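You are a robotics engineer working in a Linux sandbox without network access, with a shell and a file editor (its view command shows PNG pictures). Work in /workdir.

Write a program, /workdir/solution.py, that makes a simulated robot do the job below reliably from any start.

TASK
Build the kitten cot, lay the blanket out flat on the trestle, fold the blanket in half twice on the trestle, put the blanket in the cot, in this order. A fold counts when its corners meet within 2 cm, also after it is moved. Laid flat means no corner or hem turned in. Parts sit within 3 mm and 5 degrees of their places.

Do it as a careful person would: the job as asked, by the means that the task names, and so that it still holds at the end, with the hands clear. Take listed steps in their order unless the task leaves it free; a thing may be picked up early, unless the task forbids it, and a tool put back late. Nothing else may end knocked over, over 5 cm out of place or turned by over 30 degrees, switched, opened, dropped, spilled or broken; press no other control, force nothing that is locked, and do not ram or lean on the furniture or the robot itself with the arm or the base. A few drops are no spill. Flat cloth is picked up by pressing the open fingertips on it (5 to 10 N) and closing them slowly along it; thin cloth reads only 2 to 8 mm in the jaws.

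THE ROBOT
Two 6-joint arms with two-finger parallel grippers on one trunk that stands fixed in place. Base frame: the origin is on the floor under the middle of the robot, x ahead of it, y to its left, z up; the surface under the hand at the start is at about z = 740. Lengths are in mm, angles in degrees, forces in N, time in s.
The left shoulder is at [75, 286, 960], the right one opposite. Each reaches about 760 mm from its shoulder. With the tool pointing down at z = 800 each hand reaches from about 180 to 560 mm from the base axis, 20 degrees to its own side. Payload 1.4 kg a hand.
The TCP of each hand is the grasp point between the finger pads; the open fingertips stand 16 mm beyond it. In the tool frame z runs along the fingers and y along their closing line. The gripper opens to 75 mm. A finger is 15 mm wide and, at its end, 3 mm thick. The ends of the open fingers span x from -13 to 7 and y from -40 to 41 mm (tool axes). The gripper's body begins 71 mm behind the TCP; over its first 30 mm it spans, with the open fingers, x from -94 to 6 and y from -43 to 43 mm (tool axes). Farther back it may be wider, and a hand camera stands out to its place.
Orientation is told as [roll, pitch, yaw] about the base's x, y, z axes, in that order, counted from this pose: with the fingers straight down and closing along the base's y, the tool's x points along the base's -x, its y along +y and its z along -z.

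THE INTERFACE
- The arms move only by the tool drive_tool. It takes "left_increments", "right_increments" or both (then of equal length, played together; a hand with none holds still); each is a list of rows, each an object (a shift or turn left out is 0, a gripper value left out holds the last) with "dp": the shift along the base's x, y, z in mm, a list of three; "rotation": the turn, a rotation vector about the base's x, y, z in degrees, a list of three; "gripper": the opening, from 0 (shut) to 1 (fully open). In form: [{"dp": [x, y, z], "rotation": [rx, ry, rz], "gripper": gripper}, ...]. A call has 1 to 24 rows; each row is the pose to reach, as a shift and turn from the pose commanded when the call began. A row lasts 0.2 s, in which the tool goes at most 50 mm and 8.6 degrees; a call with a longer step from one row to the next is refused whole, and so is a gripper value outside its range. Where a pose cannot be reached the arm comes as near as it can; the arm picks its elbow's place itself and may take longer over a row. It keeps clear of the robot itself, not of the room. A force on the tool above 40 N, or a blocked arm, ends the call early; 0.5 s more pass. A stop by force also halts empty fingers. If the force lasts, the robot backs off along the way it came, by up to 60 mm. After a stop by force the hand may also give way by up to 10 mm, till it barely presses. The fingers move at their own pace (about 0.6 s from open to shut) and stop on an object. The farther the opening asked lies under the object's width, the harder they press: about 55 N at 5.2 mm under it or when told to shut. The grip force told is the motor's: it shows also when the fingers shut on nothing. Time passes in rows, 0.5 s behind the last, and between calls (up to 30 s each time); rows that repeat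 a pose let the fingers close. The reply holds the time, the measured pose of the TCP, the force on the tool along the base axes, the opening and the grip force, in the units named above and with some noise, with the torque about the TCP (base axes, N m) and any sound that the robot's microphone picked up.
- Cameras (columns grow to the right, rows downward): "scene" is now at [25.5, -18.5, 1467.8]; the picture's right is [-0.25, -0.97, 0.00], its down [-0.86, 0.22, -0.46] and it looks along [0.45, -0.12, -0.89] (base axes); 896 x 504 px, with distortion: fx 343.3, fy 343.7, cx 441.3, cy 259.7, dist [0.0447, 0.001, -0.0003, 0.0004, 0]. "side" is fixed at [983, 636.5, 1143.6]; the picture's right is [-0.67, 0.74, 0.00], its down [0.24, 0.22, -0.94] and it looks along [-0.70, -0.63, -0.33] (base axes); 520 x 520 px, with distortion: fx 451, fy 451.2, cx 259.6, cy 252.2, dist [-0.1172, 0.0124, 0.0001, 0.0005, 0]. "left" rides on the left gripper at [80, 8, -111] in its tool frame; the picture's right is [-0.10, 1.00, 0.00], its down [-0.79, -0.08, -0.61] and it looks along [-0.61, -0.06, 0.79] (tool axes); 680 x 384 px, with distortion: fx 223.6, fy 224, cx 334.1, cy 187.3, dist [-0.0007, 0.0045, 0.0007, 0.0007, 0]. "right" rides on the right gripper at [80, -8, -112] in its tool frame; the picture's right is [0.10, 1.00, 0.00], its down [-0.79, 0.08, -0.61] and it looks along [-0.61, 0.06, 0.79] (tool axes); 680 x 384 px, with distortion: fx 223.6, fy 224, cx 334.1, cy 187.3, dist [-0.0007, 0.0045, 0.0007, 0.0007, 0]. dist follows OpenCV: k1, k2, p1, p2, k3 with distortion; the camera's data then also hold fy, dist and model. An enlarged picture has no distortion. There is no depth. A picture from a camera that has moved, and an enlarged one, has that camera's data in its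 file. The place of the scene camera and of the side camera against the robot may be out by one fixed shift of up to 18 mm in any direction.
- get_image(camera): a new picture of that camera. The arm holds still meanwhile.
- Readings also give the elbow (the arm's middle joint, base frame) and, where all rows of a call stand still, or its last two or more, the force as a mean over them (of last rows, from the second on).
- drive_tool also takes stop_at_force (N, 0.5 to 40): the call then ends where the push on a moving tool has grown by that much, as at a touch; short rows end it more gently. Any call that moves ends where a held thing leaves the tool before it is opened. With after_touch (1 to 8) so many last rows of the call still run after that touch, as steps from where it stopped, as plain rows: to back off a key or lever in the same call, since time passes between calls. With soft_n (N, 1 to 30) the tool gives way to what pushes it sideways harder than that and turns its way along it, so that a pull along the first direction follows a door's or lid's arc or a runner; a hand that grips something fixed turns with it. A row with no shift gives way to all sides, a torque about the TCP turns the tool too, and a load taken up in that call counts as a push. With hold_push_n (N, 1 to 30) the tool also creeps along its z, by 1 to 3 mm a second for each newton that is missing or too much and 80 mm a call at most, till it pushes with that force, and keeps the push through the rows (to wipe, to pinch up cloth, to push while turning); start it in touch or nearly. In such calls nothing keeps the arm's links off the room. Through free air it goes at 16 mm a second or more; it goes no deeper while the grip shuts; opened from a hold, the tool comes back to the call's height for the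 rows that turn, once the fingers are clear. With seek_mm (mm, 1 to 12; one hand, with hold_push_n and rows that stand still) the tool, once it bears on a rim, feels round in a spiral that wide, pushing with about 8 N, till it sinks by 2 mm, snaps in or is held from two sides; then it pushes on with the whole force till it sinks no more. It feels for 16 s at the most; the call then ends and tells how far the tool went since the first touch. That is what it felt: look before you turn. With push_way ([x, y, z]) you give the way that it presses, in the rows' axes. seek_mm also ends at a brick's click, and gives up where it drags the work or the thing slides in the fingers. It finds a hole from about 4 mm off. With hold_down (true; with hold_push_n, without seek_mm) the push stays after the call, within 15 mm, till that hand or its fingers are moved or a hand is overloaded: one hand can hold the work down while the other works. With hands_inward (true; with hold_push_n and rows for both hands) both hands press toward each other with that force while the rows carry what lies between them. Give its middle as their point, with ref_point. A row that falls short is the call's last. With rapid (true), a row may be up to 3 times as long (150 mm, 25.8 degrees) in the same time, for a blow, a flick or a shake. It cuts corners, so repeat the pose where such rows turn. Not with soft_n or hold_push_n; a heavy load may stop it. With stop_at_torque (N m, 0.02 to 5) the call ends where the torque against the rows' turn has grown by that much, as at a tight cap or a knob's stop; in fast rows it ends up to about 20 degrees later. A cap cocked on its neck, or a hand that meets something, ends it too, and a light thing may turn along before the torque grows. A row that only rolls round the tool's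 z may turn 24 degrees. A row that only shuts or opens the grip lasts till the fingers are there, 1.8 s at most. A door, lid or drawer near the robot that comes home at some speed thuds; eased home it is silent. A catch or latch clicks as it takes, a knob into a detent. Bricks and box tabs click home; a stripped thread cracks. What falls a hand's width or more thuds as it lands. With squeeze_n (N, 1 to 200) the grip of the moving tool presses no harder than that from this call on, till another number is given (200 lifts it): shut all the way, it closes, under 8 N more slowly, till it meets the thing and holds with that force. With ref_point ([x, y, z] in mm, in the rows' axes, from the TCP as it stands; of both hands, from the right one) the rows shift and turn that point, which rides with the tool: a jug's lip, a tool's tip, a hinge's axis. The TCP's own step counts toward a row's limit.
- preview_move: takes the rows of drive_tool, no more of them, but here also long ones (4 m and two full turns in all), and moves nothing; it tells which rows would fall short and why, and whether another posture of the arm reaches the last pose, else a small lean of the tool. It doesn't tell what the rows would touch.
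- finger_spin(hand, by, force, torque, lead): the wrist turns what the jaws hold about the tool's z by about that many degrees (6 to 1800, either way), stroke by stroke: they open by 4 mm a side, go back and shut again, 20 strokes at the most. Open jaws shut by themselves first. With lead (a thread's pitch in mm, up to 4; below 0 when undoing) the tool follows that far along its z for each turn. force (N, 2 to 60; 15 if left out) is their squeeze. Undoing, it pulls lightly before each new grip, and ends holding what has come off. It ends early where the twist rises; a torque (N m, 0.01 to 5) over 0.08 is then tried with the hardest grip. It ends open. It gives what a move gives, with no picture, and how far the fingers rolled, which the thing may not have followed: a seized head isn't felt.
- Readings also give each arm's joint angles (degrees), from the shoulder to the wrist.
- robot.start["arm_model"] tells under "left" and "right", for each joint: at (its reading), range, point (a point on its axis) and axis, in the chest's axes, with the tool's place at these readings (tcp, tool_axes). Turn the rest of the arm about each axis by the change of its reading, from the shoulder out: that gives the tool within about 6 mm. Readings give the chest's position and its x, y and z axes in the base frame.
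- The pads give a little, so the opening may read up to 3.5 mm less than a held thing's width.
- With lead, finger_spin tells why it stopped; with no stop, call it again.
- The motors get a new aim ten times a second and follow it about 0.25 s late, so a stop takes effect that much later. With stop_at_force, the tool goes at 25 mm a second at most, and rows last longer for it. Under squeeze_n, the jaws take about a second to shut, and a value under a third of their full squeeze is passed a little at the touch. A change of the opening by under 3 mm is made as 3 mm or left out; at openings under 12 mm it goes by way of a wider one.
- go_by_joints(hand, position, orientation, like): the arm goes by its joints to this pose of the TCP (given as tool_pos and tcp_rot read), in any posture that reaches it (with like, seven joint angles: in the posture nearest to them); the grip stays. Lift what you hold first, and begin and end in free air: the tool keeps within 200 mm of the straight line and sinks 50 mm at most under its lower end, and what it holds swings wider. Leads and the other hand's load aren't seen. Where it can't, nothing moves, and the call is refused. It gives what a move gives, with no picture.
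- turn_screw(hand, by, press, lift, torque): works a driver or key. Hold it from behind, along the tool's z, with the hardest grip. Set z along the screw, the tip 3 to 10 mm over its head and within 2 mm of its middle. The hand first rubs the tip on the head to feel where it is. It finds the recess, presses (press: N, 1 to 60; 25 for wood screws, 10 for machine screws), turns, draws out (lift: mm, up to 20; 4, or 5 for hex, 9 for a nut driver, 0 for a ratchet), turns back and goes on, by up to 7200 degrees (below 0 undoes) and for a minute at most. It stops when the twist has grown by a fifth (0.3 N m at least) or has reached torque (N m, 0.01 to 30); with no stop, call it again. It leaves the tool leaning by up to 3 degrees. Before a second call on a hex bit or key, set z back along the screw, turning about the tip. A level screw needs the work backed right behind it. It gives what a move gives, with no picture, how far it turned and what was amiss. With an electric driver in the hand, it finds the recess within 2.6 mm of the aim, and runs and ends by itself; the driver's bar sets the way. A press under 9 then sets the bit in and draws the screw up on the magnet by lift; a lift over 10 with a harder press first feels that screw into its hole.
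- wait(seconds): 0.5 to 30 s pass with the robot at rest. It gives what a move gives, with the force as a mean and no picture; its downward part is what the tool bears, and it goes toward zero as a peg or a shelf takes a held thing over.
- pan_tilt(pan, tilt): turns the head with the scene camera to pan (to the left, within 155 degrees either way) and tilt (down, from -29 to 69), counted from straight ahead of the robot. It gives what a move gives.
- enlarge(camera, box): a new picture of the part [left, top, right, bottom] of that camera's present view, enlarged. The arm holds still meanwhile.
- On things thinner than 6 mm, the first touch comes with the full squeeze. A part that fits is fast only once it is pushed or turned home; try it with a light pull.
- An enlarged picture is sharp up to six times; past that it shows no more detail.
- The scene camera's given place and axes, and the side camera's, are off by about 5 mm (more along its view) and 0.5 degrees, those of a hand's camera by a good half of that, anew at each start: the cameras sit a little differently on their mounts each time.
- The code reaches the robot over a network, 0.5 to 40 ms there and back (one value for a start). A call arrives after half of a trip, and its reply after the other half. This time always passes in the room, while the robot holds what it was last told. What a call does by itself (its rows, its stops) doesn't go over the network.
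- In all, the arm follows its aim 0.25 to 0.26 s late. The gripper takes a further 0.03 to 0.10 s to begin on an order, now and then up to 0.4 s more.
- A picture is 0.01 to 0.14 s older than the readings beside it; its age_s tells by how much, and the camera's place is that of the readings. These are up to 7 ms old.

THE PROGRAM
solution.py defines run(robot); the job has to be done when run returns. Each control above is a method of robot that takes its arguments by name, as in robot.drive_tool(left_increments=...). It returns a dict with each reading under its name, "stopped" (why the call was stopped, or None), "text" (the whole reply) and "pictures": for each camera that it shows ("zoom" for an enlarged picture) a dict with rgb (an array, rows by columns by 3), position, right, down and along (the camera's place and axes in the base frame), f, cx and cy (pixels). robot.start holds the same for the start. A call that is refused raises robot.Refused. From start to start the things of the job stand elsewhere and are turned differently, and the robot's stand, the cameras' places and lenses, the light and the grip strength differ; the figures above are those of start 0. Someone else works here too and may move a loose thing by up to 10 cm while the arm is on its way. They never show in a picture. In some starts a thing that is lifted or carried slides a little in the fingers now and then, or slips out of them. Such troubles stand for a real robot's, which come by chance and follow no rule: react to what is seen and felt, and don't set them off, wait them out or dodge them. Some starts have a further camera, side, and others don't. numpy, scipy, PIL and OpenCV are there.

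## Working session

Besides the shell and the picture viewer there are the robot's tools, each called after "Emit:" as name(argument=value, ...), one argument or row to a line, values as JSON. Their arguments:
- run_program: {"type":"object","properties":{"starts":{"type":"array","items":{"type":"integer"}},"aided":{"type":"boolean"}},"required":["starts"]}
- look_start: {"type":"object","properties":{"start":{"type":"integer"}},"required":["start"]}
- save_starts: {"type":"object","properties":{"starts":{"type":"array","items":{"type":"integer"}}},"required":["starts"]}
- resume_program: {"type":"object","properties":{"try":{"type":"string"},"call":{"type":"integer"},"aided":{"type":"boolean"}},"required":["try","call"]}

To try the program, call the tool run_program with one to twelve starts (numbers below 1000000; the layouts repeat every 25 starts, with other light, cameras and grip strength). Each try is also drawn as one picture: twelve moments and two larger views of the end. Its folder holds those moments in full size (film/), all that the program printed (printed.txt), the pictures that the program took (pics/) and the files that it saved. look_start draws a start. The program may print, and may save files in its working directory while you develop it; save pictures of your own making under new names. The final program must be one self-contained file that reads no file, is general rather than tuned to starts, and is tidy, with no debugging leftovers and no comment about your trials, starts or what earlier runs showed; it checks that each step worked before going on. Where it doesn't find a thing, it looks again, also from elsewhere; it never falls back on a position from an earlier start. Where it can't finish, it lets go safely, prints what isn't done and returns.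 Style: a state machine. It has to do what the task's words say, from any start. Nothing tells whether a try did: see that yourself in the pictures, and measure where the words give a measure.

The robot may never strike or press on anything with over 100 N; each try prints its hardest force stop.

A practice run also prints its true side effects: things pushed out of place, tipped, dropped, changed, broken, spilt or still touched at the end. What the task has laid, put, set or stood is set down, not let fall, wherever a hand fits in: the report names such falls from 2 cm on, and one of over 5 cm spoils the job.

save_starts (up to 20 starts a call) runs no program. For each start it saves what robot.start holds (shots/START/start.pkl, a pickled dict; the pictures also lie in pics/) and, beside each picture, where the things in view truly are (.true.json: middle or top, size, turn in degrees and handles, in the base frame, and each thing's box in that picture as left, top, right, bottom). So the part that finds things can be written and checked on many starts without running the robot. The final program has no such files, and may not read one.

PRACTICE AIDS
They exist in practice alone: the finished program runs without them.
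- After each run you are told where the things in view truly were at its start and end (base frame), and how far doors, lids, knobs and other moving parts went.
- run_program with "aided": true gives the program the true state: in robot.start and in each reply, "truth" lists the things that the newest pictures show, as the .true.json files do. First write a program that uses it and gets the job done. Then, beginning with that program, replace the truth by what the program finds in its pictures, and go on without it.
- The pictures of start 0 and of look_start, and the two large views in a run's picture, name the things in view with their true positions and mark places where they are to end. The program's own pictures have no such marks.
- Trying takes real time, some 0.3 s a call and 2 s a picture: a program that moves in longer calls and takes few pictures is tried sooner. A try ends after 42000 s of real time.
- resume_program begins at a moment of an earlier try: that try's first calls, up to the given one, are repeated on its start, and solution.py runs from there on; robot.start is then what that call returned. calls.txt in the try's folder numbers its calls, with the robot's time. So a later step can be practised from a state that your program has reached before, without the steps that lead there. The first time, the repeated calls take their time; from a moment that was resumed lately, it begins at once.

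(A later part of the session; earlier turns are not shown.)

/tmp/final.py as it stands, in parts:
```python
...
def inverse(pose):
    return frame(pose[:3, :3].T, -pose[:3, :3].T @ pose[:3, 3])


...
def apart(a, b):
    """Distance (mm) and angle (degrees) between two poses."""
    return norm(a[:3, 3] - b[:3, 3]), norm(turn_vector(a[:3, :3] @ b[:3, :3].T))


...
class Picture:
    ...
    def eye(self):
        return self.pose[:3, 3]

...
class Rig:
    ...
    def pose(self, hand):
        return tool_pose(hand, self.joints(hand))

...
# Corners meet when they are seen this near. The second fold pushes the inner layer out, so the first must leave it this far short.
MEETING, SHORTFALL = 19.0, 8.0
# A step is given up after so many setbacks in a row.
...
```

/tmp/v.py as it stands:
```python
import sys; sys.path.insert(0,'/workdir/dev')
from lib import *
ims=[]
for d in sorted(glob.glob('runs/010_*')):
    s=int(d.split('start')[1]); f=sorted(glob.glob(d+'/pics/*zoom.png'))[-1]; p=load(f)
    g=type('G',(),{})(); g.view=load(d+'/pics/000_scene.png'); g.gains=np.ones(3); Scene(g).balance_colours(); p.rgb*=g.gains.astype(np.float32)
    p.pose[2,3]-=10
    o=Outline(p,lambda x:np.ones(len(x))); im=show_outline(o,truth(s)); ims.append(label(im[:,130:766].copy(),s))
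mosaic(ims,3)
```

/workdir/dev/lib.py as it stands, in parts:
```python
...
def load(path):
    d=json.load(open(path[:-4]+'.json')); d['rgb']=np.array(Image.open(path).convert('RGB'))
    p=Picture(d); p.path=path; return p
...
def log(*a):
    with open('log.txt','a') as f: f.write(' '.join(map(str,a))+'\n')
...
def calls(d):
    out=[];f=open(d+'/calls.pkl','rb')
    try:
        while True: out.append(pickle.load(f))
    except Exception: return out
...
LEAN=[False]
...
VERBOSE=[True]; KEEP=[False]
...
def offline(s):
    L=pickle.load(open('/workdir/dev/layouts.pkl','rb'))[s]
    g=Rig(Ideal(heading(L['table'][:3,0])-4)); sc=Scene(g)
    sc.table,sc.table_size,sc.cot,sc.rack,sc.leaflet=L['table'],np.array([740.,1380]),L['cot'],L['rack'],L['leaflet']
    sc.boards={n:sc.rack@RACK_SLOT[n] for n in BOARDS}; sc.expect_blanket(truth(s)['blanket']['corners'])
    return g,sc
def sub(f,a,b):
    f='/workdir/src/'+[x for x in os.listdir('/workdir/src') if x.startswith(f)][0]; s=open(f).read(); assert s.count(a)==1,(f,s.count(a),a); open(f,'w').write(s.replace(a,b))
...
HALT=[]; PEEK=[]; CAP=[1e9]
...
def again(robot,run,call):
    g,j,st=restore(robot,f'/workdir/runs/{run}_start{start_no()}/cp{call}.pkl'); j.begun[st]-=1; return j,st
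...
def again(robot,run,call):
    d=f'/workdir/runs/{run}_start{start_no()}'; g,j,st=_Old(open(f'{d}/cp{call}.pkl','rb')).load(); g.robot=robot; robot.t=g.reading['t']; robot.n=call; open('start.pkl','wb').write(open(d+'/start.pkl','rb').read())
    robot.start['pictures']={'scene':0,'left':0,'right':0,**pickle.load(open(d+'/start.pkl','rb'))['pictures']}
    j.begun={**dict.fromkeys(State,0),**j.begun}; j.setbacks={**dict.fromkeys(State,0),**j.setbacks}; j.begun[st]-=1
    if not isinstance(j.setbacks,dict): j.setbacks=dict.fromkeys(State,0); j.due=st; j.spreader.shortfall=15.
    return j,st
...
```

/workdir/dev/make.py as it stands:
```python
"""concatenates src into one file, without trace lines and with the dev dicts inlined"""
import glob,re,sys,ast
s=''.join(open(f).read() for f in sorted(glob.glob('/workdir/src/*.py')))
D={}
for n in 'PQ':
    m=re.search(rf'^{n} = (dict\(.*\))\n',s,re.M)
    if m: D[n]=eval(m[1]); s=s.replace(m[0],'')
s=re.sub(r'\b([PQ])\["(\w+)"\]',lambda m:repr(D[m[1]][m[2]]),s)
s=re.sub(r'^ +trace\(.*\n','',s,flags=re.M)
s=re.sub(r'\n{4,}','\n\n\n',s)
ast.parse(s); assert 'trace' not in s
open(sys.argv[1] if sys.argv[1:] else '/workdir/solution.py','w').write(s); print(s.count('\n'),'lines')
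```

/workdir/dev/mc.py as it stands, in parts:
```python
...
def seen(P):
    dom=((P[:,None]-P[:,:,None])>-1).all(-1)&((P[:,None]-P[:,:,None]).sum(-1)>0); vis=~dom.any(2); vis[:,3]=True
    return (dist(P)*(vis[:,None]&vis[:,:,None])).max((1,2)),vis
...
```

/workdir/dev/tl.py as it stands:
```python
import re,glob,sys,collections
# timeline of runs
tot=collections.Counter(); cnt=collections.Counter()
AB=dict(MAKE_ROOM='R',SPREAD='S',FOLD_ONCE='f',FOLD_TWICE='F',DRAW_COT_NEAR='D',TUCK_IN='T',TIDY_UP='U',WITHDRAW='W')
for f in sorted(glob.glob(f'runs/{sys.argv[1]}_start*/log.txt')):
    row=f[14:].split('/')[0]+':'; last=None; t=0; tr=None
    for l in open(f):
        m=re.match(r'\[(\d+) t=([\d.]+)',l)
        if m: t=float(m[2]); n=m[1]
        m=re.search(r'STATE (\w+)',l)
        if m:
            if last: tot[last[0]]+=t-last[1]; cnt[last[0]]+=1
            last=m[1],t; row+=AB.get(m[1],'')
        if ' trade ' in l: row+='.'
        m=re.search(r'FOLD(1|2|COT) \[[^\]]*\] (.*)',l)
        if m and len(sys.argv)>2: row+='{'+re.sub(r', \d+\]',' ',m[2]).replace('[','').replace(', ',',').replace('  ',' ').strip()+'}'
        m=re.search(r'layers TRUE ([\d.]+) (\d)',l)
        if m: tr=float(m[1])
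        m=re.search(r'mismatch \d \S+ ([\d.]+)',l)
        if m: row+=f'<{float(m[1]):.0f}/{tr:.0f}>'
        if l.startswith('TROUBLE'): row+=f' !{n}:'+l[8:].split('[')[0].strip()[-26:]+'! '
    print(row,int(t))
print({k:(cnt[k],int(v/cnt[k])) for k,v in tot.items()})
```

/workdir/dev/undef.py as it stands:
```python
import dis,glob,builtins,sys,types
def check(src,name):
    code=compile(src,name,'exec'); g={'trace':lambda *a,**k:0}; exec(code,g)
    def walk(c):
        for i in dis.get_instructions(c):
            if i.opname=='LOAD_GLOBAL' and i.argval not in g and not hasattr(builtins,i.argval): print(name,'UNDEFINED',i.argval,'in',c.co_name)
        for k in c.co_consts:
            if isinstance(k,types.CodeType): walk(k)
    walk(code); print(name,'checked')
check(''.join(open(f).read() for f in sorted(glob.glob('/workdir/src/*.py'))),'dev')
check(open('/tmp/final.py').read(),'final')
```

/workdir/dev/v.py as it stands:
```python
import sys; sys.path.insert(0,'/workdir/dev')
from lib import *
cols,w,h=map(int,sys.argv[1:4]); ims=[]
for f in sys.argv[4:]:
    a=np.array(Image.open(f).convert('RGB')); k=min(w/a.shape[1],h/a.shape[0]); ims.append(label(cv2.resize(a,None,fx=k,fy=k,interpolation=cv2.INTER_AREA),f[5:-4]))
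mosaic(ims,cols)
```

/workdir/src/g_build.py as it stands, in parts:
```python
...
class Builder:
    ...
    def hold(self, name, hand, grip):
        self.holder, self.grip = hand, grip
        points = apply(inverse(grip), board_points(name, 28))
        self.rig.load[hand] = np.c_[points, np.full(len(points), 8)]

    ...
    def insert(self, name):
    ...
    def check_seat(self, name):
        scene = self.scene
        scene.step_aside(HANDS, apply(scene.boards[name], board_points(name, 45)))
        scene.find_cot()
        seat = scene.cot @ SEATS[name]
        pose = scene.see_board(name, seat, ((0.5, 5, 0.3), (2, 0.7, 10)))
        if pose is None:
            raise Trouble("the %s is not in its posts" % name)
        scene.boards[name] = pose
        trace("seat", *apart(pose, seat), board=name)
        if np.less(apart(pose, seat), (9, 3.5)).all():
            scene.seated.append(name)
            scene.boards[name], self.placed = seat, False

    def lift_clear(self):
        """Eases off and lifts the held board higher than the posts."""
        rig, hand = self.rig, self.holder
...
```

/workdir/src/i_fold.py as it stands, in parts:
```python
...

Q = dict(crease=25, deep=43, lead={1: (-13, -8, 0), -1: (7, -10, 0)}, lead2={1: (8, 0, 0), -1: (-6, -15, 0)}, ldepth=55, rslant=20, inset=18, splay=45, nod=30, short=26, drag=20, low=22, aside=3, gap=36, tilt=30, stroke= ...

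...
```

```bash
cd /workdir && sed -n '/    def watch/,/    def fetch/p' src/g_build.py | head -60; sed -n '/    def post_lookout/,/    def insert(/p' src/g_build.py | sed -n '24,200p'
```

```text
    def watch(self, name, lookout=None):
        """Measures how the board sits in the hand; tells whether that could be seen."""
        rig, hand = self.rig, self.holder
        if rig.gap(hand) < 4:
            raise Trouble("the %s slipped out" % name)
        guess = rig.pose(hand) @ inverse(self.grip)
        pose = self.scene.see_board(name, guess, ((0.5, 6, 0.5), (10, 1.5, 10)), lookout, self.grip[:3, 3])
        if pose is None or ((pose - guess) @ self.grip)[2, 3] > 14 or abs((inverse(pose) @ rig.pose(hand))[1, 3]) > 11:
            return False
        self.hold(name, hand, inverse(pose) @ rig.pose(hand))
        return True

    def fetch(self, name):
            room = np.minimum(room, between(own, arm_balls(self.holder, posture, JAWS, rig.load[self.holder])) - 25)
            seen = np.minimum(seen, sight(eyes, marks, arm_balls(self.holder, posture, 9)))
        costs += (np.maximum(50 - room, 0) / 12) ** 2 + 6 * (seen < 6).mean(1)
        trace("lookout", costs.min(), apply(inverse(seat), eyes[np.argmin(costs), 0]), room[np.argmin(costs)], seen[np.argmin(costs)].min())
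        rig.travel({hand: tool_pose(hand, joints[np.argmin(costs)])}, scene.boxes(), {hand: 75})

    def bring(self, name, poses, **options):
        """Moves the held board through poses that are given from its seat."""
        self.rig.move({self.holder: self.scene.cot @ SEATS[name] @ poses @ self.grip}, **options)

    def line_up(self, name, end, push, low, high):
        """Brings the board to a pose over the slots as exactly as the soft joints allow."""
        rig, hand, pose = self.rig, self.holder, tilted(end, push, low, high)
        self.bring(name, pose, pace=0.3)
        self.watch(name, OTHER[hand])
        for _ in range(4):
            self.bring(name, pose, bias=rig.sag([hand], 0.7))
            trace("feet", self.feet(name).ravel())
            if (np.abs(self.feet(name) + FOOT_ENDS - apply(pose, FOOT_ENDS)) < (2.5, 1.7, 4)).all():
                break

    def enter_first_end(self, name, end, misses, aim):
        """Feels for the slot with one end of the board; with each miss it sways wider and bears harder."""
        back = 6 + 2 * misses
        self.line_up(name, end, -back, 8, 40)
        self.bring(name, [tilted(end, (back + 3 * misses) * share - back, 4 - 28 * min(share * (1 + misses / 2), 1), 36 - 26 * share,
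                                 np.full(2, aim + (4.5 + 3.5 * misses * share) * sway)) for share, sway in WIGGLE], rows=16 + 8 * misses)

    def enter_second_end(self, name, end, misses):
        """Holds one end of the board into its slot and feels for the other slot."""
        self.line_up(name, end, 1, -24, 8)
        self.bring(name, [tilted(end, 5 + 6 * misses, 6 * share - 26, 5 - 27 * share, (0, (6 + 9 * misses) * sway)) for share, sway in WIGGLE]
                   + [tilted(end, 0, -22, -22)], rows=18 + 12 * misses)

    def lower(self, name):
        """Levels a board that has both ends in their slots, and lets it down."""
        heights = self.feet(name)[:, 2]
        if np.ptp(heights) > 8:
            self.line_up(name, 1, 0, *np.full(2, min(heights.mean() - ENTRY, -16)))
        for height in (self.feet(name)[:, 2].min() - 12, 4, -2, -4):
            if self.feet(name)[:, 2].mean() > 2.5:
                self.bring(name, shift(max(height, -4) * EZ), pace=0.15, bias=self.rig.sag([self.holder], 0.5))

    def slide_in(self, name):
        """Sets first one end of the board into its slot, then the other, and lowers it; tells whether it is down."""
        lookout, end, tries, aim = OTHER[self.holder], 1 if self.grip[0, 3] > 20 else -1, [0, 0], 0.0
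        for attempt in range(14):
            if attempt > 1:
                self.scene.find_cot()
            if not self.watch(name, lookout):
                self.post_lookout(name)
                if not (self.watch(name, lookout) or self.watch(name)):
                    break
            feet = self.feet(name)
            inside = feet[:, 2] < ENTRY - 10
            trace("state", feet.ravel(), board=name)
            if (np.abs(feet[inside, :2]) > (12, 8)).any():
                self.bring(name, tilted(1, 0, 20, 20), pace=0.3)
            elif feet[:, 2].max() < 8:
                return True
            elif inside.all():
                self.lower(name)
            elif tries[inside.sum()] == 3 - inside.sum():
                self.bring(name, tilted(1, 0, 20, 20), pace=0.3)
                end, tries = -end, [0, 0]
            elif inside.any():
                self.enter_second_end(name, 1 if inside[1] else -1, tries[1])
                tries[1] += 1
            else:
                aim = np.clip(aim - 0.7 * feet[(end + 1) // 2, 1], -4, 4) * (tries[0] > 0)
                self.enter_first_end(name, end, tries[0], aim)
                tries[0] += 1
        self.bring(name, tilted(1, 0, 20, 20), pace=0.3)
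        return False

    def insert(self, name):
```

```bash
cd /workdir && python3 dev/tl.py 131 1 | cut -c1-700; grep -n "^Q = \|^P = \|^MEETING" runs/131_start300/src.txt; grep -n "def fold_state" -A16 dev/lib.py | cut -c1-260
```

```text
300:RS.....SSSSf{A 9,-6 B 6,4}<10/11><3/7>F{5,2 11,0 -8,-10 max 21}<24/22>S.....Sf{A 12,-11 B 5,3}<16/16><4/6>F{1,4 8,-2 -16,-2 max 24}<26/24>SSf{A 15,3 B 10,3}<15/16><1/10>F{5,4 -4,5 0,-8 max 13}<17/14><28/0>DDT{17,-12 14,-8 9,-11 max 20}<17/21><3/0>U{16,-14 14,-9 9,-10 max 21}W 1706
301:RS...SfS.f{A 16,-8 B 3,2}<16/17><1/4>F{3,1 8,3 6,-1 max 8}<6/9><21/0>DDT{6,10 16,3 3,13 max 16}<17/17><2/0>U{6,10 16,4 3,13 max 16}W 964
302:RS.Sf{A 12,-5 B 11,2}<15/13><1/11>F{8,-1 19,0 0,-12 max 22}<25/23>S......S...f{A 12,-1 B 3,0}<11/12><1/3>F{4,0 21,-4 0,-14 max 23}<24/23>S.f{A 19,-7 B 5,3}<20/20>S......SSf{A 13,-5 B 5,3}<14/14><2/6>F{3,5 18,8 -14,-11 max 37}<44/38>S...... 2113
305:RS.Sf{A 18,-11 B 9,7}<22/21>S.f{A 19,-4 B 7,1}<21/20>S.f{A 23,-1 B 10,1}<23/23>S.f{A 14,3 B 1,30}<14/15><1/30>F{2,29 12,24 -8,12 max 29}<25/29>S.f{A 13,-4 B 2,-3}<13/14><6/4>F{2,-3 11,6 -10,-2 max 22}<23/22>S....f{A 8,-5 B 3,-2}<9/9>S.f{A 29,2 B 9,21}<29/29>S.f{A 35,8 B 9,26}<39/36>S.S 2007
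307:RS.f{A 19,7 B 2,10}<21/20>S.f{A 18,5 B 9,5}<17/19><1/10>F{7,5 4,5 -2,-19 max 25}<23/25>S..Sf{A 9,-1 B -1,2}<8/9>S.f{A 21,-1 B 9,0}<20/21>S.f{A 8,-9 B -2,3}<17/12><3/4>F{-3,3 11,0 -10,7 max 22}<22/22>SSf{A 14,-4 B 5,5}<15/14><1/7>F{1,5 11,7 -7,-11 max 24}<25/25>S.f{A 20,6 B 2,8}<18/21><2/8>F{3,8 7,11 5,-20 max 31}<29/31>S !812:he blanket is within reach! S.f{A 12,0 B -2,3}<12/12><5/4>F{-1,7 14,19 9,-1 max 23}<19/24><33/0>DDT{5,4 22,8 14,1 max 23}<12/24><23/0>U{6,4 22,10 14,2 max 24}W 2188
310:RS. !244:se is now the measured one! S.SSSf{A 20,-8 B 14,-12}<20/21>S..f{A 22,8 B 14,10}<23/24>S.f{A 20,4 B 11,30}<19/21><1/32>F{7,31 2,33 4,12 max 33}<21/33>S.Sf{A 13,-12 B 8,0}<20/18>S.f{A 20,2 B 12,-1}<18/20><1/12>F{11,-1 11,-4 7,-9 max 11}<10/12><19/0>DDT{21,-13 22,-9 13,-9 max 24}<24/25>RS..f{A 19,-7 B 3,3}<18/20><3/4>F{1,3 -8,15 -7,1 max 17}<15/17><33/0>DDT{8,3 6,12 -5,6 max 13}<14/13><22/0>UU{8,3 6,11 -5,6 max 13}W 2102
311:RS.Sf{A 13,-4 B 5,6}<13/13><3/8>F{1,5 9,0 -12,-1 max 21}<21/21>S...f{A 9,-7 B 0,10}<11/11><1/10>F{1,11 25,7 -1,6 max 26}<31/26>S.Sf{A 10,-3 B 1,3}<13/11><1/3>F{4,4 19,4 -3,-13 max 28}<30/28>S....f{A 8,-8 B 3,-2}<13/11><4/4>F{2,-3 18,-5 3,-5 max 18}<18/18><35/0>DDT{5,-5 15,-7 1,4 max 17}<20/18>RS.SSf{A 18,-8 B 7,1}<20/20>S !904:se is now the measured one! S....... !1036:e of the blanket was found!  2239
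313:RS.f{A 17,-6 B 6,-1}<18/18><1/6>F{3,-3 3,-1 -2,2 max 7}<7/7><21/0>DDT{8,-16 7,-18 -8,-5 max 19}<20/20>RS.Sf{A 8,-12 B 0,-11}<14/14><11/11>F{-1,-9 -5,-1 -5,1 max 10}<5/11><22/0>DDT{7,-24 9,-22 -4,-8 max 25}<22/25>RS....... !701:e of the blanket was found! S.Sf{A 13,-6 B 9,4}<14/14><1/10>F{5,5 22,6 4,-2 max 23}<22/23>S..SSSf{A 14,-6 B 2,2}<16/16><1/3>F{1,0 -3,2 -13,-6 max 14}<19/15><20/0>DDT{12,-20 15,-24 -3,-12 max 28}R 2225
317:RS...S !289:he blanket is out of reach! Sf{A 9,-9 B 5,6}<14/13><3/8>F{2,5 34,-9 17,-7 max 35}<33/35>Sf{A 12,-10 B 7,-6}<14/16><7/9>F{4,-7 -7,2 -20,6 max 26}<30/27>S. !476:got no hold of the blanket! S !500:got no hold of the blanket! S.f{A 13,-8 B 7,-2}<16/16><9/7>F{5,1 18,5 -15,1 max 33}<41/33>S....... !725:e of the blanket was found! S.Sf{A 15,-10 B 13,-2}<17/18><10/13>F{11,-2 15,-5 6,-4 max 15}<9/16><21/0>DDT{9,-2 16,0 8,5 max 16}<10/16><3/0>UU{9,-1 16,1 7,5 max 16}W 1984
318: !82: hand missed the headboard! RSS.f{A 22,-6 B 11,2}<22/23>S.f{A 16,-7 B 6,1}<17/17><0/6>F{4,1 22,-4 4,-4 max 22}<21/22>S...Sf{A 18,-2 B 5,3}<18/18><1/6>F{4,5 3,11 0,5 max 11}<9/11><26/0>DDT{5,4 12,12 2,14 max 16}<12/17><3/0>U{5,4 13,11 2,13 max 17}W 1320
323:RS.Sf{A 15,-10 B 5,0}<18/18><1/5>F{2,-2 13,-10 -8,-15 max 21}<25/21>S..f{A 17,5 B 9,2}<18/18><12/9>F{7,2 14,-6 -2,-13 max 18}<19/18><16/0>DDT{23,-9 37,-16 23,-18 max 40}<38/40>RS.SSf{A 10,-14 B 5,6}<16/17><4/8>F{3,3 24,-6 3,-4 max 24}<23/24>S.f{A 7,-8 B 4,3}<10/11><2/5>F{2,3 25,-6 3,-2 max 25}<24/25>SSf{A 17,-15 B 10,-2}<24/23>S.f{A 14,-7 B 5,-2}<15/16><4/5>F{2,-2 7,-5 -8,-7 max 16}<17/16><32/0>DDT{9,-3 15,-9 -3,-9 max 18}<18/18><13/0>UUUU{8,-3 14,-10 -3,-9 max 17}W 2117
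324:RS.f{A 19,-4 B 11,-5}<22/19>S.SSSf{A 10,-5 B -2,9}<10/11><2/9>F{-1,9 12,4 -6,1 max 18}<19/18><24/0>DDT{5,-8 12,-12 -1,-13 max 16}<16/17><4/0>UU{4,-8 10,-11 -2,-11 max 14}W 993
{'FETCH_BOARD': (24, 33), 'PASS_BOARD': (50, 12), 'INSERT_BOARD': (24, 45), 'CHECK_BOARD': (24, 3), 'MAKE_ROOM': (17, 29), 'INSPECT': (245, 2), 'SPREAD': (104, 107), 'FOLD_ONCE': (55, 32), 'CHECK_HALF': (54, 4), 'FOLD_TWICE': (37, 47), 'CHECK_QUARTER': (37, 5), 'DRAW_COT_NEAR': (28, 19), 'TUCK_IN': (14, 59), 'CHECK_BED': (14, 3), 'TIDY_UP': (14, 36)}
1927:P = dict(mu=0.2, scoop=61, rise=15, step=7, floor=10, press=8, tension=12)
2313:Q = dict(crease=25, deep=43, lead={1: (-13, -9.5, 0), -1: (7, -13, 0)}, lead2={1: (10, 1, 0), -1: (-6, -15, 0)}, ldepth=55, rslant=20, inset=18, splay=45, nod=30, short=26, drag=20, low=22, aside=3, gap=36, tilt=30, stroke=15)
2674:MEETING, SHORTFALL = 19.5, 9.0
244:def fold_state(c,o,tag):
245-    """offsets from the bottom corner: along the long side outward, across outward, height"""
246-    C=np.array(SPY[0].T['blanket']['own_corners'],float); way=c.way() if tag!='COT' else heading(c.scene.cot[:3,1]*np.sign(c.scene.cot[0,1])); R=rectangle(o,way); sides=norm(np.roll(R,-1,0)-R).astype(int)
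247-    u=unit(R[1]+R[0]-R[2]-R[3]); A=np.array([u,np.cross(EZ,u),EZ]).T; rel=lambda i,j:((C[c.ids[i]]-at_height(C[c.ids[j]],740))@A).round().astype(int).tolist()
248-    if tag=='FLAT': c.ids=[int(np.argmin(norm(C-r))) for r in R]; D=(C[c.ids]-R)[:,:2]; c.off=np.r_[np.median(D,0),0]; log('FOLD0',sides,norm(D-np.median(D,0)).astype(int),C[c.ids,2].astype(int)-740,SPY[0].T['blanket']['lies_open']); return R
249-    if tag=='1': log('FOLD1',sides,'A',rel(3,2),'B',rel(0,1))
250-    else: log('FOLD'+tag,sides,rel(0,1),rel(3,1),rel(2,1),'max',int(max(norm((a-b)[:2]) for a in C for b in C)))
251-    pickle.dump((tag,[{**o.picture.__dict__,'rgb':u8(o.picture)}],R,C[c.ids]),open(f'z{SPY[0].n:04d}.pkl','wb'))
252-    return R
253-FOLDER=[None]
254-def whole(robot,first='FETCH_BOARD'):
255-    g,sc=prepared(robot); j=Job(robot); j.rig,j.scene,j.homes=g,sc,dict(cot=sc.cot,rack=sc.rack,leaflet=sc.leaflet); j.builder,j.cloth=Builder(g,sc),Cloth(g,sc); j.spreader,j.folder=Spreader(j.cloth),Folder(j.cloth)
256-    if first=='MAKE_ROOM': no_build()
257-    j.run(State[first]); return j
258-def again(robot,run,call):
259-    g,j,st=restore(robot,f'/workdir/runs/{run}_start{start_no()}/cp{call}.pkl'); j.begun[st]-=1; return j,st
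260-class _Old(pickle.Unpickler):
```

```bash
cd /workdir && rm -f /tmp/m.png; python3 dev/v.py 3 560 380 runs/133_start420/d01[5-9]_board.jpg runs/133_start420/d020_board.jpg; grep -B22 -m2 "STATE INSERT_BOARD" runs/133_start420/log.txt | tail -23 | grep -v checkpoint | cut -c1-200; sed -n 86,102p runs/133_start420/calls.txt; grep -n "def tilted" -A8 src/g_build.py; ls runs/133_start420/film
```

```text
[59 t=103.5 r=240] state [-0.2  0.6  1.2 -0.2  0.6  0.3] TRUE [-0.4 -0.5  0.5] 1.00 0 
[62 t=112.8 r=250] STATE CHECK_BOARD 
[64 t=116.8 r=254] cot [ 465. -556.  740.] -76.29 0.87 
[65 t=116.8 r=254] board headboard 0.99 [ 0.5  0.  -0. ] [-0.   0.2 -0.1] ERR [ 1.2  0.6 -0.5] -0.09 d011_board.jpg
[66 t=116.8 r=255] seat 0.50 0.24 TRUE [-0.4 -0.5  0.5] 0.00 0 
[66 t=116.8 r=255] STATE FETCH_BOARD 
[66 t=116.8 r=255] reach 0.02 
[66 t=116.8 r=259] fetch footboard left 8.21 [-120.   -0.   22.] [ 0.2  0.  -1. ] 
[70 t=131.1 r=269] board footboard 1.00 [-0.2 -0.2 -0.1] [-0.1  0.   0.1] ERR [2.5 7.1 2. ] -0.46 d012_board.jpg
[72 t=134.2 r=272] took left 8.60 [1.2 0.7 0.7] 
[74 t=136.2 r=275] board footboard 0.91 [ 0.6  0.1 -1.1] [ 0.   0.2 -0. ] ERR [2.2 9.1 1.2] -1.01 d013_board.jpg
[74 t=136.2 r=275] STATE PASS_BOARD 
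[74 t=136.2 r=277] meeting [ 429.7 -104.6  843.2] [ 0.1 -1.   0.1] [-0.1  0.1  1. ] [75.  0. 31.] [ 0.  0. -1.] 
[76 t=140.9 r=283] board footboard 0.98 [0.5 1.3 1.8] [0.6 0.2 0.3] ERR [0.9 4.7 2.6] -1.29 d014_board.jpg
[79 t=145.9 r=290] board footboard 1.00 [ 0.4  0.2 -0.7] [0.1 0.2 0.1] ERR [0.8 4.6 2.8] -0.33 d015_board.jpg
[82 t=149.8 r=295] took right 8.60 [-0.7  0.4  2. ] 
[85 t=158.2 r=305] STATE PASS_BOARD 
[85 t=158.2 r=305] STATE INSERT_BOARD 
86 161.9 s drive_tool
87 162.0 s enlarge
88 167.8 s drive_tool
89 171.1 s drive_tool
90 171.2 s enlarge
91 171.2 s enlarge
92 171.6 s get_image
93 173.1 s drive_tool
94 173.2 s enlarge
95 173.2 s enlarge
96 174.2 s drive_tool
97 175.2 s drive_tool
98 175.9 s drive_tool
99 176.7 s drive_tool
100 180.4 s drive_tool
101 180.4 s enlarge
102 180.5 s enlarge
92:def tilted(end, push, low, high, sway=(0, 0)):
93-    """A board's pose from its seat: pushed toward one end; that end and the other so high over the posts and so far aside."""
94-    slopes = np.degrees(end * np.array([0, high - low, sway[0] - sway[1]]) / BOARD_HALF / 2)
95-    return frame(turn(slopes), (end * push, np.mean(sway), ENTRY + (low + high) / 2))
96-
97-
98-def crowding(first, second):
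99-    """How much two hands on one board are in each other's way."""
100-    balls = hand_balls(JAWS)
00_0s.png
01_37s.png
02_63s.png
03_83s.png
04_92s.png
05_104s.png
06_126s.png
07_149s.png
08_172s.png
09_194s.png
10_244s.png
11_287s.png
```

View /tmp/m.png

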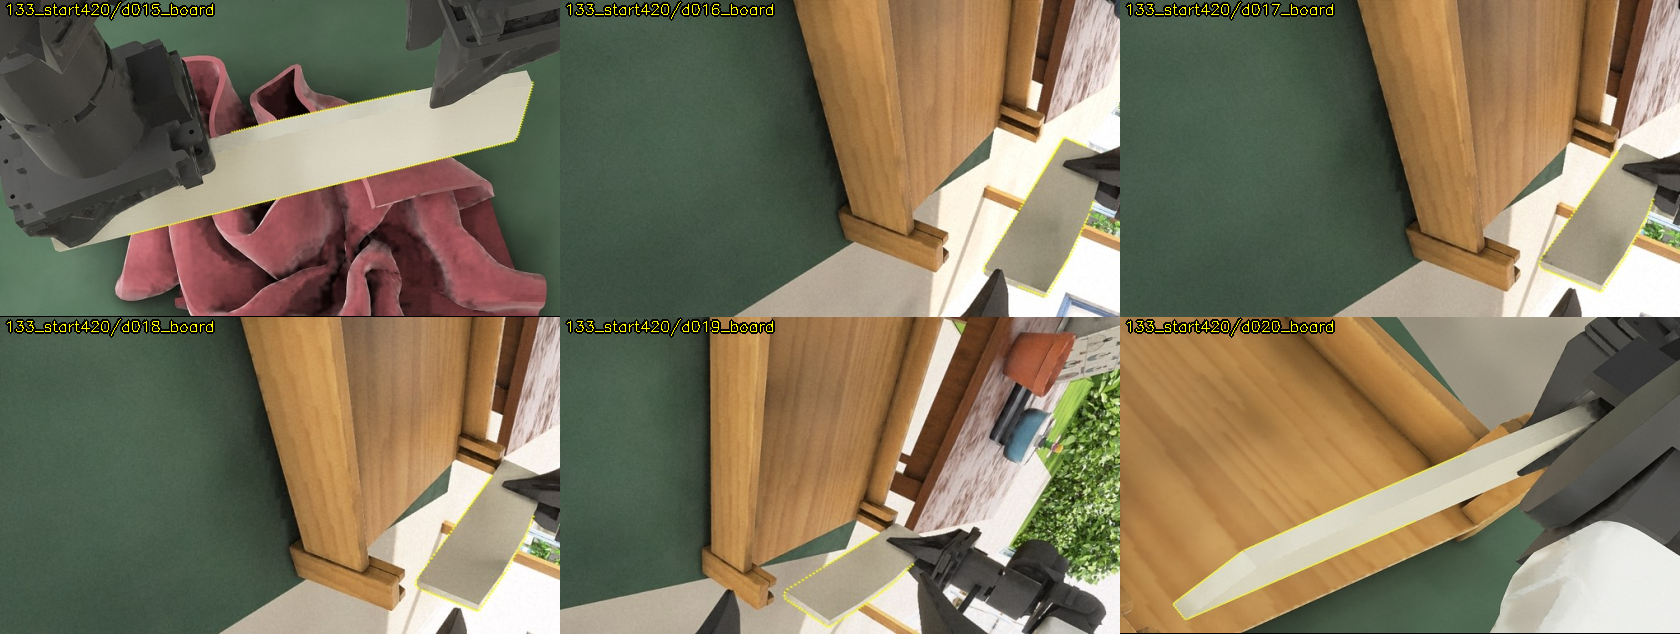

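```bash
cd /workdir && grep -n "class Builder" -A10 src/g_build.py && cat > /tmp/e.py <<'EOF'
import sys; sys.path.insert(0,'/workdir/dev')
from lib import *
sub('g','''        if pose is None or ((pose - guess) @ self.grip)[2, 3] > 14 or abs((inverse(pose) @ rig.pose(hand))[1, 3]) > 11:
            return False
        self.hold(name, hand, inverse(pose) @ rig.pose(hand))
        return True
''','''        if pose is None:
            return False
        grip = inverse(pose) @ rig.pose(hand)
        believed = ((pose - guess) @ self.grip)[2, 3] < 14 and abs(grip[1, 3]) < 11
        if lookout:
            believed, self.sighted = believed or apart(grip, self.sighted)[0] < 5, grip
        if believed:
            self.hold(name, hand, grip)
        return believed
''')
sub('g','''"""Measures how the board sits in the hand; tells whether that could be seen."""''','''"""Measures how the board sits in the hand; tells whether that could be seen.

        An unlikely hold is believed only when the lookout sees it twice running.
        """''')
EOF
python3 /tmp/e.py
cat > /tmp/r.py <<'EOF'
import subprocess,re,numpy as np
rows=[]
for run in (131,132,133):
    out=subprocess.run(['python3','dev/tl.py',str(run),'1'],capture_output=True,text=True).stdout
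    for l in out.split('\n'):
        for m in re.finditer(r'f\{A (-?\d+),(-?\d+) B (-?\d+),(-?\d+)\}((?:<\d+/\d+>)*)(?:F\{(-?\d+),(-?\d+) (-?\d+),(-?\d+) (-?\d+),(-?\d+) max (\d+)\}(?:<\d+/\d+>)*(D?))?',l):
            rows.append([run,*map(int,m.groups()[:4]),*([*map(int,m.groups()[5:12]),m[13]=='D'] if m[6] else [np.nan]*8)])
R=np.array(rows,float); np.set_printoptions(precision=1,suppress=True,linewidth=150)
for run in (131,133):
    r=R[R[:,0]==run]; print(run,len(r),'median',np.nanmedian(r,0)[1:],'\n  sd',np.nanstd(r,0)[1:],'acc',np.nansum(r[:,-1]))
S=R[np.isfinite(R[:,5])]
for lo,hi in((0,9),(10,12),(13,14),(15,16),(17,22)):
    s=S[(S[:,1]>=lo)&(S[:,1]<=hi)]; a=R[(R[:,1]>=lo)&(R[:,1]<=hi)]
    print('Ax',lo,hi,'n1',len(a),'n2',len(s),'acc',s[:,-1].sum(),'true<=20',(s[:,-2]<=20).sum(),'d34',(s[:,7:9]-s[:,9:11]).mean(0))
for lo,hi in((-20,-9),(-8,-5),(-4,-1),(0,10)):
    s=S[(S[:,2]>=lo)&(S[:,2]<=hi)]; a=R[(R[:,2]>=lo)&(R[:,2]<=hi)]
    print('Ay',lo,hi,'n1',len(a),'n2',len(s),'acc',s[:,-1].sum(),'true<=20',(s[:,-2]<=20).sum(),'d34',(s[:,7:9]-s[:,9:11]).mean(0))
X=np.c_[np.ones(len(S)),S[:,1:5]]; Y=S[:,7:9]-S[:,9:11]; b=np.linalg.lstsq(X,Y,rcond=None)[0]; print(b.T.round(2).tolist(),(Y-X@b).std(0))
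EOF
python3 /tmp/r.py; grep -h "STATE FOLD_TWICE" -A14 runs/133_start409/log.txt | grep -v checkpoint | cut -c1-230 | head -34
```

```text
110:class Builder:
111-    """Takes the boards from the rack, passes them from hand to hand and slides them into the cot's posts."""
112-
113-    def __init__(self, rig, scene):
114-        self.rig, self.scene, self.rng = rig, scene, np.random.default_rng(0)
115-        self.grasps = {name: board_grasps(name) for name in BOARDS}
116-        self.crowding = {name: np.array([crowding(grasp, grasps) for grasp in grasps]) for name, grasps in self.grasps.items()}
117-        self.holder = self.grip = self.spared = None
118-        self.placed = False
119-
120-    def approach(self, hand, pose, opening=JAWS):
131 54 median [14.5 -5.5  5.   2.5  3.   3.  11.   2.  -2.  -4.  22.   0. ] 
  sd [5.4 5.7 4.1 7.9 3.  7.6 9.6 8.9 7.9 7.7 7.3 0.5] acc 14.0
133 48 median [12.5 -5.   2.5  5.5  2.5  7.  15.5  5.5 -5.  -3.  22.   0. ] 
  sd [3.6 6.3 5.  6.6 3.2 5.2 7.5 7.3 6.3 5.7 4.4 0.4] acc 5.0
Ax 0 9 n1 22 n2 15 acc 2.0 true<=20 4 d34 [19.5  0.5]
Ax 10 12 n1 20 n2 17 acc 4.0 true<=20 4 d34 [18.6  6.9]
Ax 13 14 n1 20 n2 17 acc 5.0 true<=20 5 d34 [17.5  9.6]
Ax 15 16 n1 11 n2 10 acc 5.0 true<=20 7 d34 [12.5  7.2]
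Ax 17 22 n1 30 n2 13 acc 5.0 true<=20 6 d34 [ 6.7 13. ]
Ay -20 -9 n1 23 n2 13 acc 4.0 true<=20 5 d34 [15.  -0.8]
Ay -8 -5 n1 34 n2 24 acc 7.0 true<=20 9 d34 [17.9  5.3]
Ay -4 -1 n1 23 n2 16 acc 4.0 true<=20 5 d34 [16.7  9.8]
Ay 0 10 n1 25 n2 19 acc 6.0 true<=20 7 d34 [11.9 13.6]
[[36.9, -1.73, 0.2, 0.35, 0.12], [4.71, 0.55, 0.88, -0.34, 0.1]] [7.2 5.2]
[217 t=403.9 r=957] STATE FOLD_TWICE 
[217 t=403.9 r=961] fold {'left': 1, 'right': -1} {'left': array([ 529. , -284.4,  740. ]), 'right': array([ 342.8, -293.3,  740. ])} 
[220 t=418.4 r=975] pressed [(array([-0.9,  0.4, -0.3]), array([ 0.1, -0.2, -1. ])), (array([2.5, 1.2, 7.2]), array([ 0.4,  0.4, -0.8]))] 
[222 t=423.4 r=998] pinched [('l', 5.9, array([-4,  0, 39])), ('r', 4.0, array([-11,   7,  37]))] 
[224 t=425.6 r=1007] blanket 0.21 TRUE [[484, 215, 759], [495, 212, 781], [530, -270, 750], [523, -270, 743]] 0.49 d033_blanket.jpg
[224 t=425.6 r=1007] follow [-1.9 18.8  0. ] 0.27 [ 69.9  85.3 140.8] 
[224 t=425.6 r=1007] flap left 25.79 tip [6, -26, 19] hem [18, 21, 21] 
[224 t=425.6 r=1008] follow [-1.9 18.8  0. ] 0.24 [ 71.1  84.7 148. ] 
[224 t=425.6 r=1008] flap right 27.80 tip [10, 24, 25] hem [None, None, None] 
[228 t=431.9 r=1039] blanket 0.51 TRUE [[479, 262, 979], [484, 267, 1002], [531, -62, 751], [525, -63, 743]] 0.34 d034_blanket.jpg
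[228 t=431.9 r=1039] follow [ -2.7 230.4   0. ] 0.19 [ 50.   75.3 156.1] 
[228 t=431.9 r=1039] follow [ -2.6 230.4   0. ] 0.15 [ 51.4  75.2 157.6] 
[232 t=442.8 r=1092] eased [16.1 -0.3  0.1] 
[233 t=443.8 r=1097] stage 
--
[311 t=627.5 r=1738] STATE FOLD_TWICE 
[311 t=627.5 r=1742] fold {'left': 1, 'right': -1} {'left': array([ 490.1, -328.5,  740. ]), 'right': array([ 307.7, -324.6,  740. ])} 
[314 t=645.9 r=1759] pressed [(array([-0.7,  1.5,  0.5]), array([ 0.1, -0.3, -1. ])), (array([ 0.1, -0.3,  5.3]), array([ 0.3,  0.3, -0.9]))] 
[316 t=650.2 r=1781] pinched [('l', 4.4, array([-2,  0, 38])), ('r', 6.4, array([-10,   7,  35]))] 
[318 t=652.0 r=1790] blanket 0.12 TRUE [[484, -311, 743], [493, -313, 754], [494, 170, 770], [484, 175, 755]] 0.49 d047_blanket.jpg
[318 t=652.0 r=1790] follow [-2.9 20.3  0. ] -0.03 [ 89.6  96.3 166.6] 
[318 t=652.0 r=1790] flap left 28.10 tip [8, -29, 18] hem [None, None, None] 
[318 t=652.0 r=1790] follow [-2.9 20.3  0. ] -0.03 [ 89.7  96.8 165.6] 
[318 t=652.0 r=1790] flap right 29.12 tip [9, 24, 22] hem [None, None, None] 
[320 t=658.2 r=1821] blanket 0.46 TRUE [[492, -104, 743], [501, -105, 754], [492, 229, 988], [482, 223, 972]] 0.33 d048_blanket.jpg
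[320 t=658.2 r=1821] follow [  4.1 231.3   0. ] -0.96 [ 39.5  75.5 226.1] 
[320 t=658.2 r=1821] follow [  4.1 231.3   0. ] -0.96 [ 39.6  75.8 229.8] 
[324 t=669.3 r=1872] eased [21.3 -1.4  0.1] 
[325 t=670.1 r=1877] stage 
--
[466 t=1025.1 r=3199] STATE FOLD_TWICE 
[466 t=1025.1 r=3203] fold {'left': 1, 'right': -1} {'left': array([ 500.9, -316.5,  740. ]), 'right': array([ 315.5, -320.6,  740. ])} 
[469 t=1045.1 r=3223] pressed [(array([ 0.1,  1.4, -0. ]), array([ 0. , -0.2, -1. ])), (array([ 0.5, -0.3,  6. ]), array([ 0.3,  0.3, -0.9]))] 
[471 t=1049.4 r=3243] pinched [('l', 6.2, array([-4,  0, 39])), ('r', 4.4, array([-10,   7,  36]))] 
```

```bash
cd /workdir && cat > /tmp/e.py <<'EOF'
import sys; sys.path.insert(0,'/workdir/dev')
from lib import *
sub('g','''        self.holder = self.grip = self.spared = None
        self.placed = False
''','''        self.holder = self.grip = self.spared = None
        self.placed, self.sighted = False, np.eye(4)
''')
sub('i','lead={1: (-13, -8, 0), -1: (7, -10, 0)}, lead2={1: (8, 0, 0)','lead={1: (-13, -10, 0), -1: (7, -13, 0)}, lead2={1: (9, 0, 0)')
sub('j','MEETING, SHORTFALL = 19.0, 8.0','MEETING, SHORTFALL = 19.0, 9.0')
EOF
python3 /tmp/e.py; python3 dev/make.py /tmp/final.py; python3 dev/undef.py; grep -n "^HALT" dev/lib.py
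cat > solution.py <<'EOF'
import sys; sys.path.insert(0,'/workdir/dev')
from lib import *
@guard
def run(robot):
    VERBOSE[0]=False; CAP[0]=300; LEAN[0]=True; HALT.append('MAKE_ROOM') if isinstance(HALT,list) else HALT.add('MAKE_ROOM')
    j,st=again(robot,133,85); j.builder.sighted=np.eye(4); j.run(st); log('END')
EOF
```

```text
2859 lines
dev UNDEFINED PEEK in pinch
dev UNDEFINED why in run
dev checked
final checked
236:HALT=[]; PEEK=[]; CAP=[1e9]
```

Emit:
resume_program(
  try="133_start420",
  call=85,
  aided=true,
)

```text
start 420: the program ran to its end; ended at 248 s after 91 calls; force stops 0; side effects: none; picture: runs/134_start420/film.png
truly, at the start (base frame, mm): headboard middle [459.0, 240.0, 820.0], turned -1.0 degrees; footboard middle [459.0, 190.0, 781.0], turned -1.0 degrees; blanket middle [468.0, -118.0, 764.0], its own corners [[424.0, -38.0, 761.0], [531.0, -1.0, 754.0], [441.0, -159.0, 811.0], [295.0, -192.0, 743.0]], 24% lying open; trestle top [630.0, -100.0, 740.0], turned -90.0 degrees; cot top [485.0, -520.0, 768.0], turned -90.0 degrees; board rack middle [459.0, 215.0, 753.0], turned -1.0 degrees
truly, at the end (base frame, mm): headboard middle [645.0, -521.0, 843.0], turned -77.0 degrees; footboard middle [311.0, -601.0, 803.0], turned -77.0 degrees; blanket middle [468.0, -118.0, 764.0], its own corners [[424.0, -38.0, 761.0], [531.0, -1.0, 754.0], [441.0, -159.0, 811.0], [295.0, -192.0, 743.0]], 24% lying open; trestle top [630.0, -100.0, 740.0], turned -90.0 degrees; cot top [478.0, -560.0, 768.0], turned -77.0 degrees; kitten cot middle [478.0, -560.0, 782.0], turned -77.0 degrees
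```

```bash
cd /workdir; grep -v "checkpoint\|view \|cot \[" runs/134_start420/log.txt | cut -c1-170 | head -90
```

```text
[85 t=158.2 r=0] STATE INSERT_BOARD 
[87 t=161.9 r=6] lookout 5.05 [-343.9  258.8  173.9] 50.89 -25.50 
[91 t=171.2 r=20] board footboard 0.96 [-4.4  1.5 -0.5] [-0.1  0.2  0.5] ERR [-2.4  1.3  0.2] -0.54 d001_board.jpg
[92 t=171.2 r=21] state [-3.2 -0.2 95.4 -3.2  2.  95.1] TRUE [-0.8 -0.2 95. ] 1.00 0 
[95 t=173.1 r=24] board footboard 0.94 [  0.1 -13.9   0.3] [-0.1 -0.1 -0.8] ERR [-3.7  0.7  0.3] -0.85 d002_board.jpg
[96 t=174.2 r=25] feet [21.8  7.5 64.3 21.8  9.1 60.2] 
[97 t=175.0 r=26] feet [29.9 11.7 56.7 29.9 13.1 61.5] 
[98 t=175.7 r=27] feet [33.8 11.8 55.5 33.7 12.8 64. ] 
[99 t=176.5 r=27] feet [33.8 11.8 55.6 33.7 12.8 64.1] 
[102 t=180.4 r=34] board footboard 0.93 [  1.9 -17.3   2. ] [ 0.1 -0.5 -0.9] ERR [-3.6  1.1  0.6] 0.01 d003_board.jpg
[103 t=180.4 r=35] state [ 31.9  -5.5  53.5  31.8 -10.1  57.8] TRUE [ 34.8 -10.5  55. ] -1.00 3 
[106 t=182.4 r=39] board footboard 0.94 [-0.2 -1.9 -2.2] [-0.1  0.2 -0.2] ERR [-3.2  0.5 -0.1] -0.31 d004_board.jpg
[107 t=183.5 r=40] feet [26.1 13.5 54.9 26.  15.1 63.2] 
[108 t=184.2 r=40] feet [19.1  8.3 58.7 19.1  9.2 57.2] 
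[109 t=184.9 r=41] feet [23.2 11.7 58.6 23.1 13.2 63.6] 
[110 t=185.7 r=42] feet [18.   9.1 60.7 17.9 10.4 59.2] 
[114 t=191.0 r=52] board footboard 0.94 [0.9 0.5 1.2] [ 0.2 -0.8  0.1] ERR [-2.7  0.2  0.5] -0.90 d005_board.jpg
[115 t=191.0 r=53] state [19.9 12.8 55.6 19.9 13.3 57.5] TRUE [22.3 10.8 56. ] 1.00 4 
[118 t=193.1 r=56] board footboard 0.94 [ 0.3 -1.1 -1.3] [-0.2  0.1 -0.1] ERR [-3.3  1.3 -0.1] -0.05 d006_board.jpg
[119 t=194.2 r=57] feet [21.9 12.7 57.3 21.9 12.5 62.3] 
[120 t=195.0 r=58] feet [22.  12.7 57.6 22.  12.4 62.6] 
[121 t=195.7 r=59] feet [22.4 11.2 56.8 22.3 12.3 62.8] 
[122 t=196.5 r=60] feet [19.4  9.6 57.8 19.4 10.2 59.6] 
[127 t=203.9 r=70] board footboard 0.94 [-0.7  1.4  1.2] [ 0.3 -0.5  0.1] ERR [-3.7  0.3 -0.2] -0.95 d007_board.jpg
[128 t=203.9 r=72] state [23.9  3.  54.2 23.9  3.2 57.6] TRUE [27.1  0.5 56. ] 1.00 4 
[132 t=206.4 r=76] board footboard 0.94 [-1.4  9.9 -3.4] [-0.1  0.1  0.6] ERR [-2.7  1.4  0.5] -0.19 d008_board.jpg
[133 t=206.4 r=77] state [-2.6  6.9 77.6 -2.8 10.7 69.4] TRUE [ 1.   7.6 73. ] 1.00 2 
[136 t=208.5 r=81] board footboard 0.96 [ 3.1  6.4 -0.1] [ 0.4 -0.   0.2] ERR [0.1 0.8 0.4] -0.74 d009_board.jpg
[137 t=209.8 r=82] feet [-1.8 -2.5 74.  -2.8 -2.1 96.8] 
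[138 t=210.7 r=83] feet [ 4.3  0.6 67.1  2.6  1.2 97.4] 
[139 t=211.4 r=83] feet [ 4.7 -1.3 66.7  3.  -1.2 96.4] 
[143 t=215.2 r=90] board footboard 0.95 [-3.9 -0.2  4.4] [-0.4  2.1  0.2] ERR [-3.3  1.3 -0.1] -0.62 d010_board.jpg
[144 t=215.2 r=92] state [-16.7  -4.9  57.6 -17.   -3.2  70.2] TRUE [-15.2  -5.1  64. ] 1.00 3 
[147 t=217.3 r=95] board footboard 0.94 [-0.4  2.   0.3] [-0.2 -0.   0.2] ERR [-3.   1.2  0.9] -0.74 d011_board.jpg
[148 t=218.4 r=96] feet [ 8.4 -0.5 66.4  6.5  0.2 98.2] 
[152 t=223.7 r=104] board footboard 0.99 [ 1.2 -1.6 -0.3] [ 0.2 -0.2 -0.3] ERR [-2.9  0.7  0. ] -0.37 d012_board.jpg
[153 t=223.7 r=106] state [ 1.4  0.5 32.7 -1.3 -1.2 70. ] TRUE [-2. -1. 51.] 0.00 8 
[156 t=225.1 r=108] board footboard 0.98 [-0.7  1.7  0.5] [0.1 0.1 0.2] ERR [-2.5  1.1  0.8] -0.14 d013_board.jpg
[157 t=226.2 r=109] feet [ 1.   0.1 32.1 -1.2 -0.6 66.1] 
[161 t=230.3 r=117] board footboard 0.98 [-0.5  0.4 -0.9] [-0.1 -0.2 -0. ] ERR [-3.2  0.8  0.5] -0.03 d014_board.jpg
[162 t=230.3 r=118] state [-0.9  0.5 35.8 -0.9  0.4 35.2] TRUE [ 2.4  0.1 35. ] 0.00 0 
[168 t=234.9 r=125] board footboard 0.94 [5.2 0.3 0.8] [ 0.2  0.3 -0. ] ERR [2.7 0.5 1.3] 0.03 d015_board.jpg
[169 t=234.9 r=126] state [4.9 0.6 2.  4.9 0.7 0.7] TRUE [2.4 0.1 0. ] 0.00 0 
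[172 t=245.9 r=138] STATE CHECK_BOARD 
[175 t=248.1 r=141] board footboard 1.00 [-0.6  0.3  4.4] [-0.1  0.4 -0. ] ERR [-2.7  0.2  4.4] -0.01 d016_board.jpg
[176 t=248.1 r=142] seat 4.48 0.36 TRUE [2.4 0.1 0. ] 0.00 0 
EXC SystemError('halt') [('run', 6), ('run', 56), ('trace', 102)]
```

```bash
cd /workdir && ls runs/134_start420/film; python3 - <<'EOF'
import pickle,sys,re
sys.path.insert(0,'/workdir/dev')
from lib import *
c=pickle.load(open('runs/134_start420/calls.pkl','rb'))
print(type(c),len(c))
for x in c[3:15]:
    t=str(x)
    if 'drive_tool' in t:
        r=[y for y in x if isinstance(y,dict) and 'right_tool_pos' in y]
        if r: r=r[0]; print(r['t'],r['right_tool_pos'],r['right_tcp_rot'],r['right_contact_force'],r['right_joint angles'],r['right_elbow'],r['left_tool_pos'],r.get('stopped'))
EOF
rm -f /tmp/m.png; python3 dev/v.py 1 1200 700 runs/133_start420/film/09_194s.png
```

```text
00_0s.png
01_46s.png
02_63s.png
03_83s.png
04_109s.png
05_133s.png
06_157s.png
07_181s.png
08_202s.png
09_216s.png
10_235s.png
11_248s.png
<class 'tuple'> 5
```

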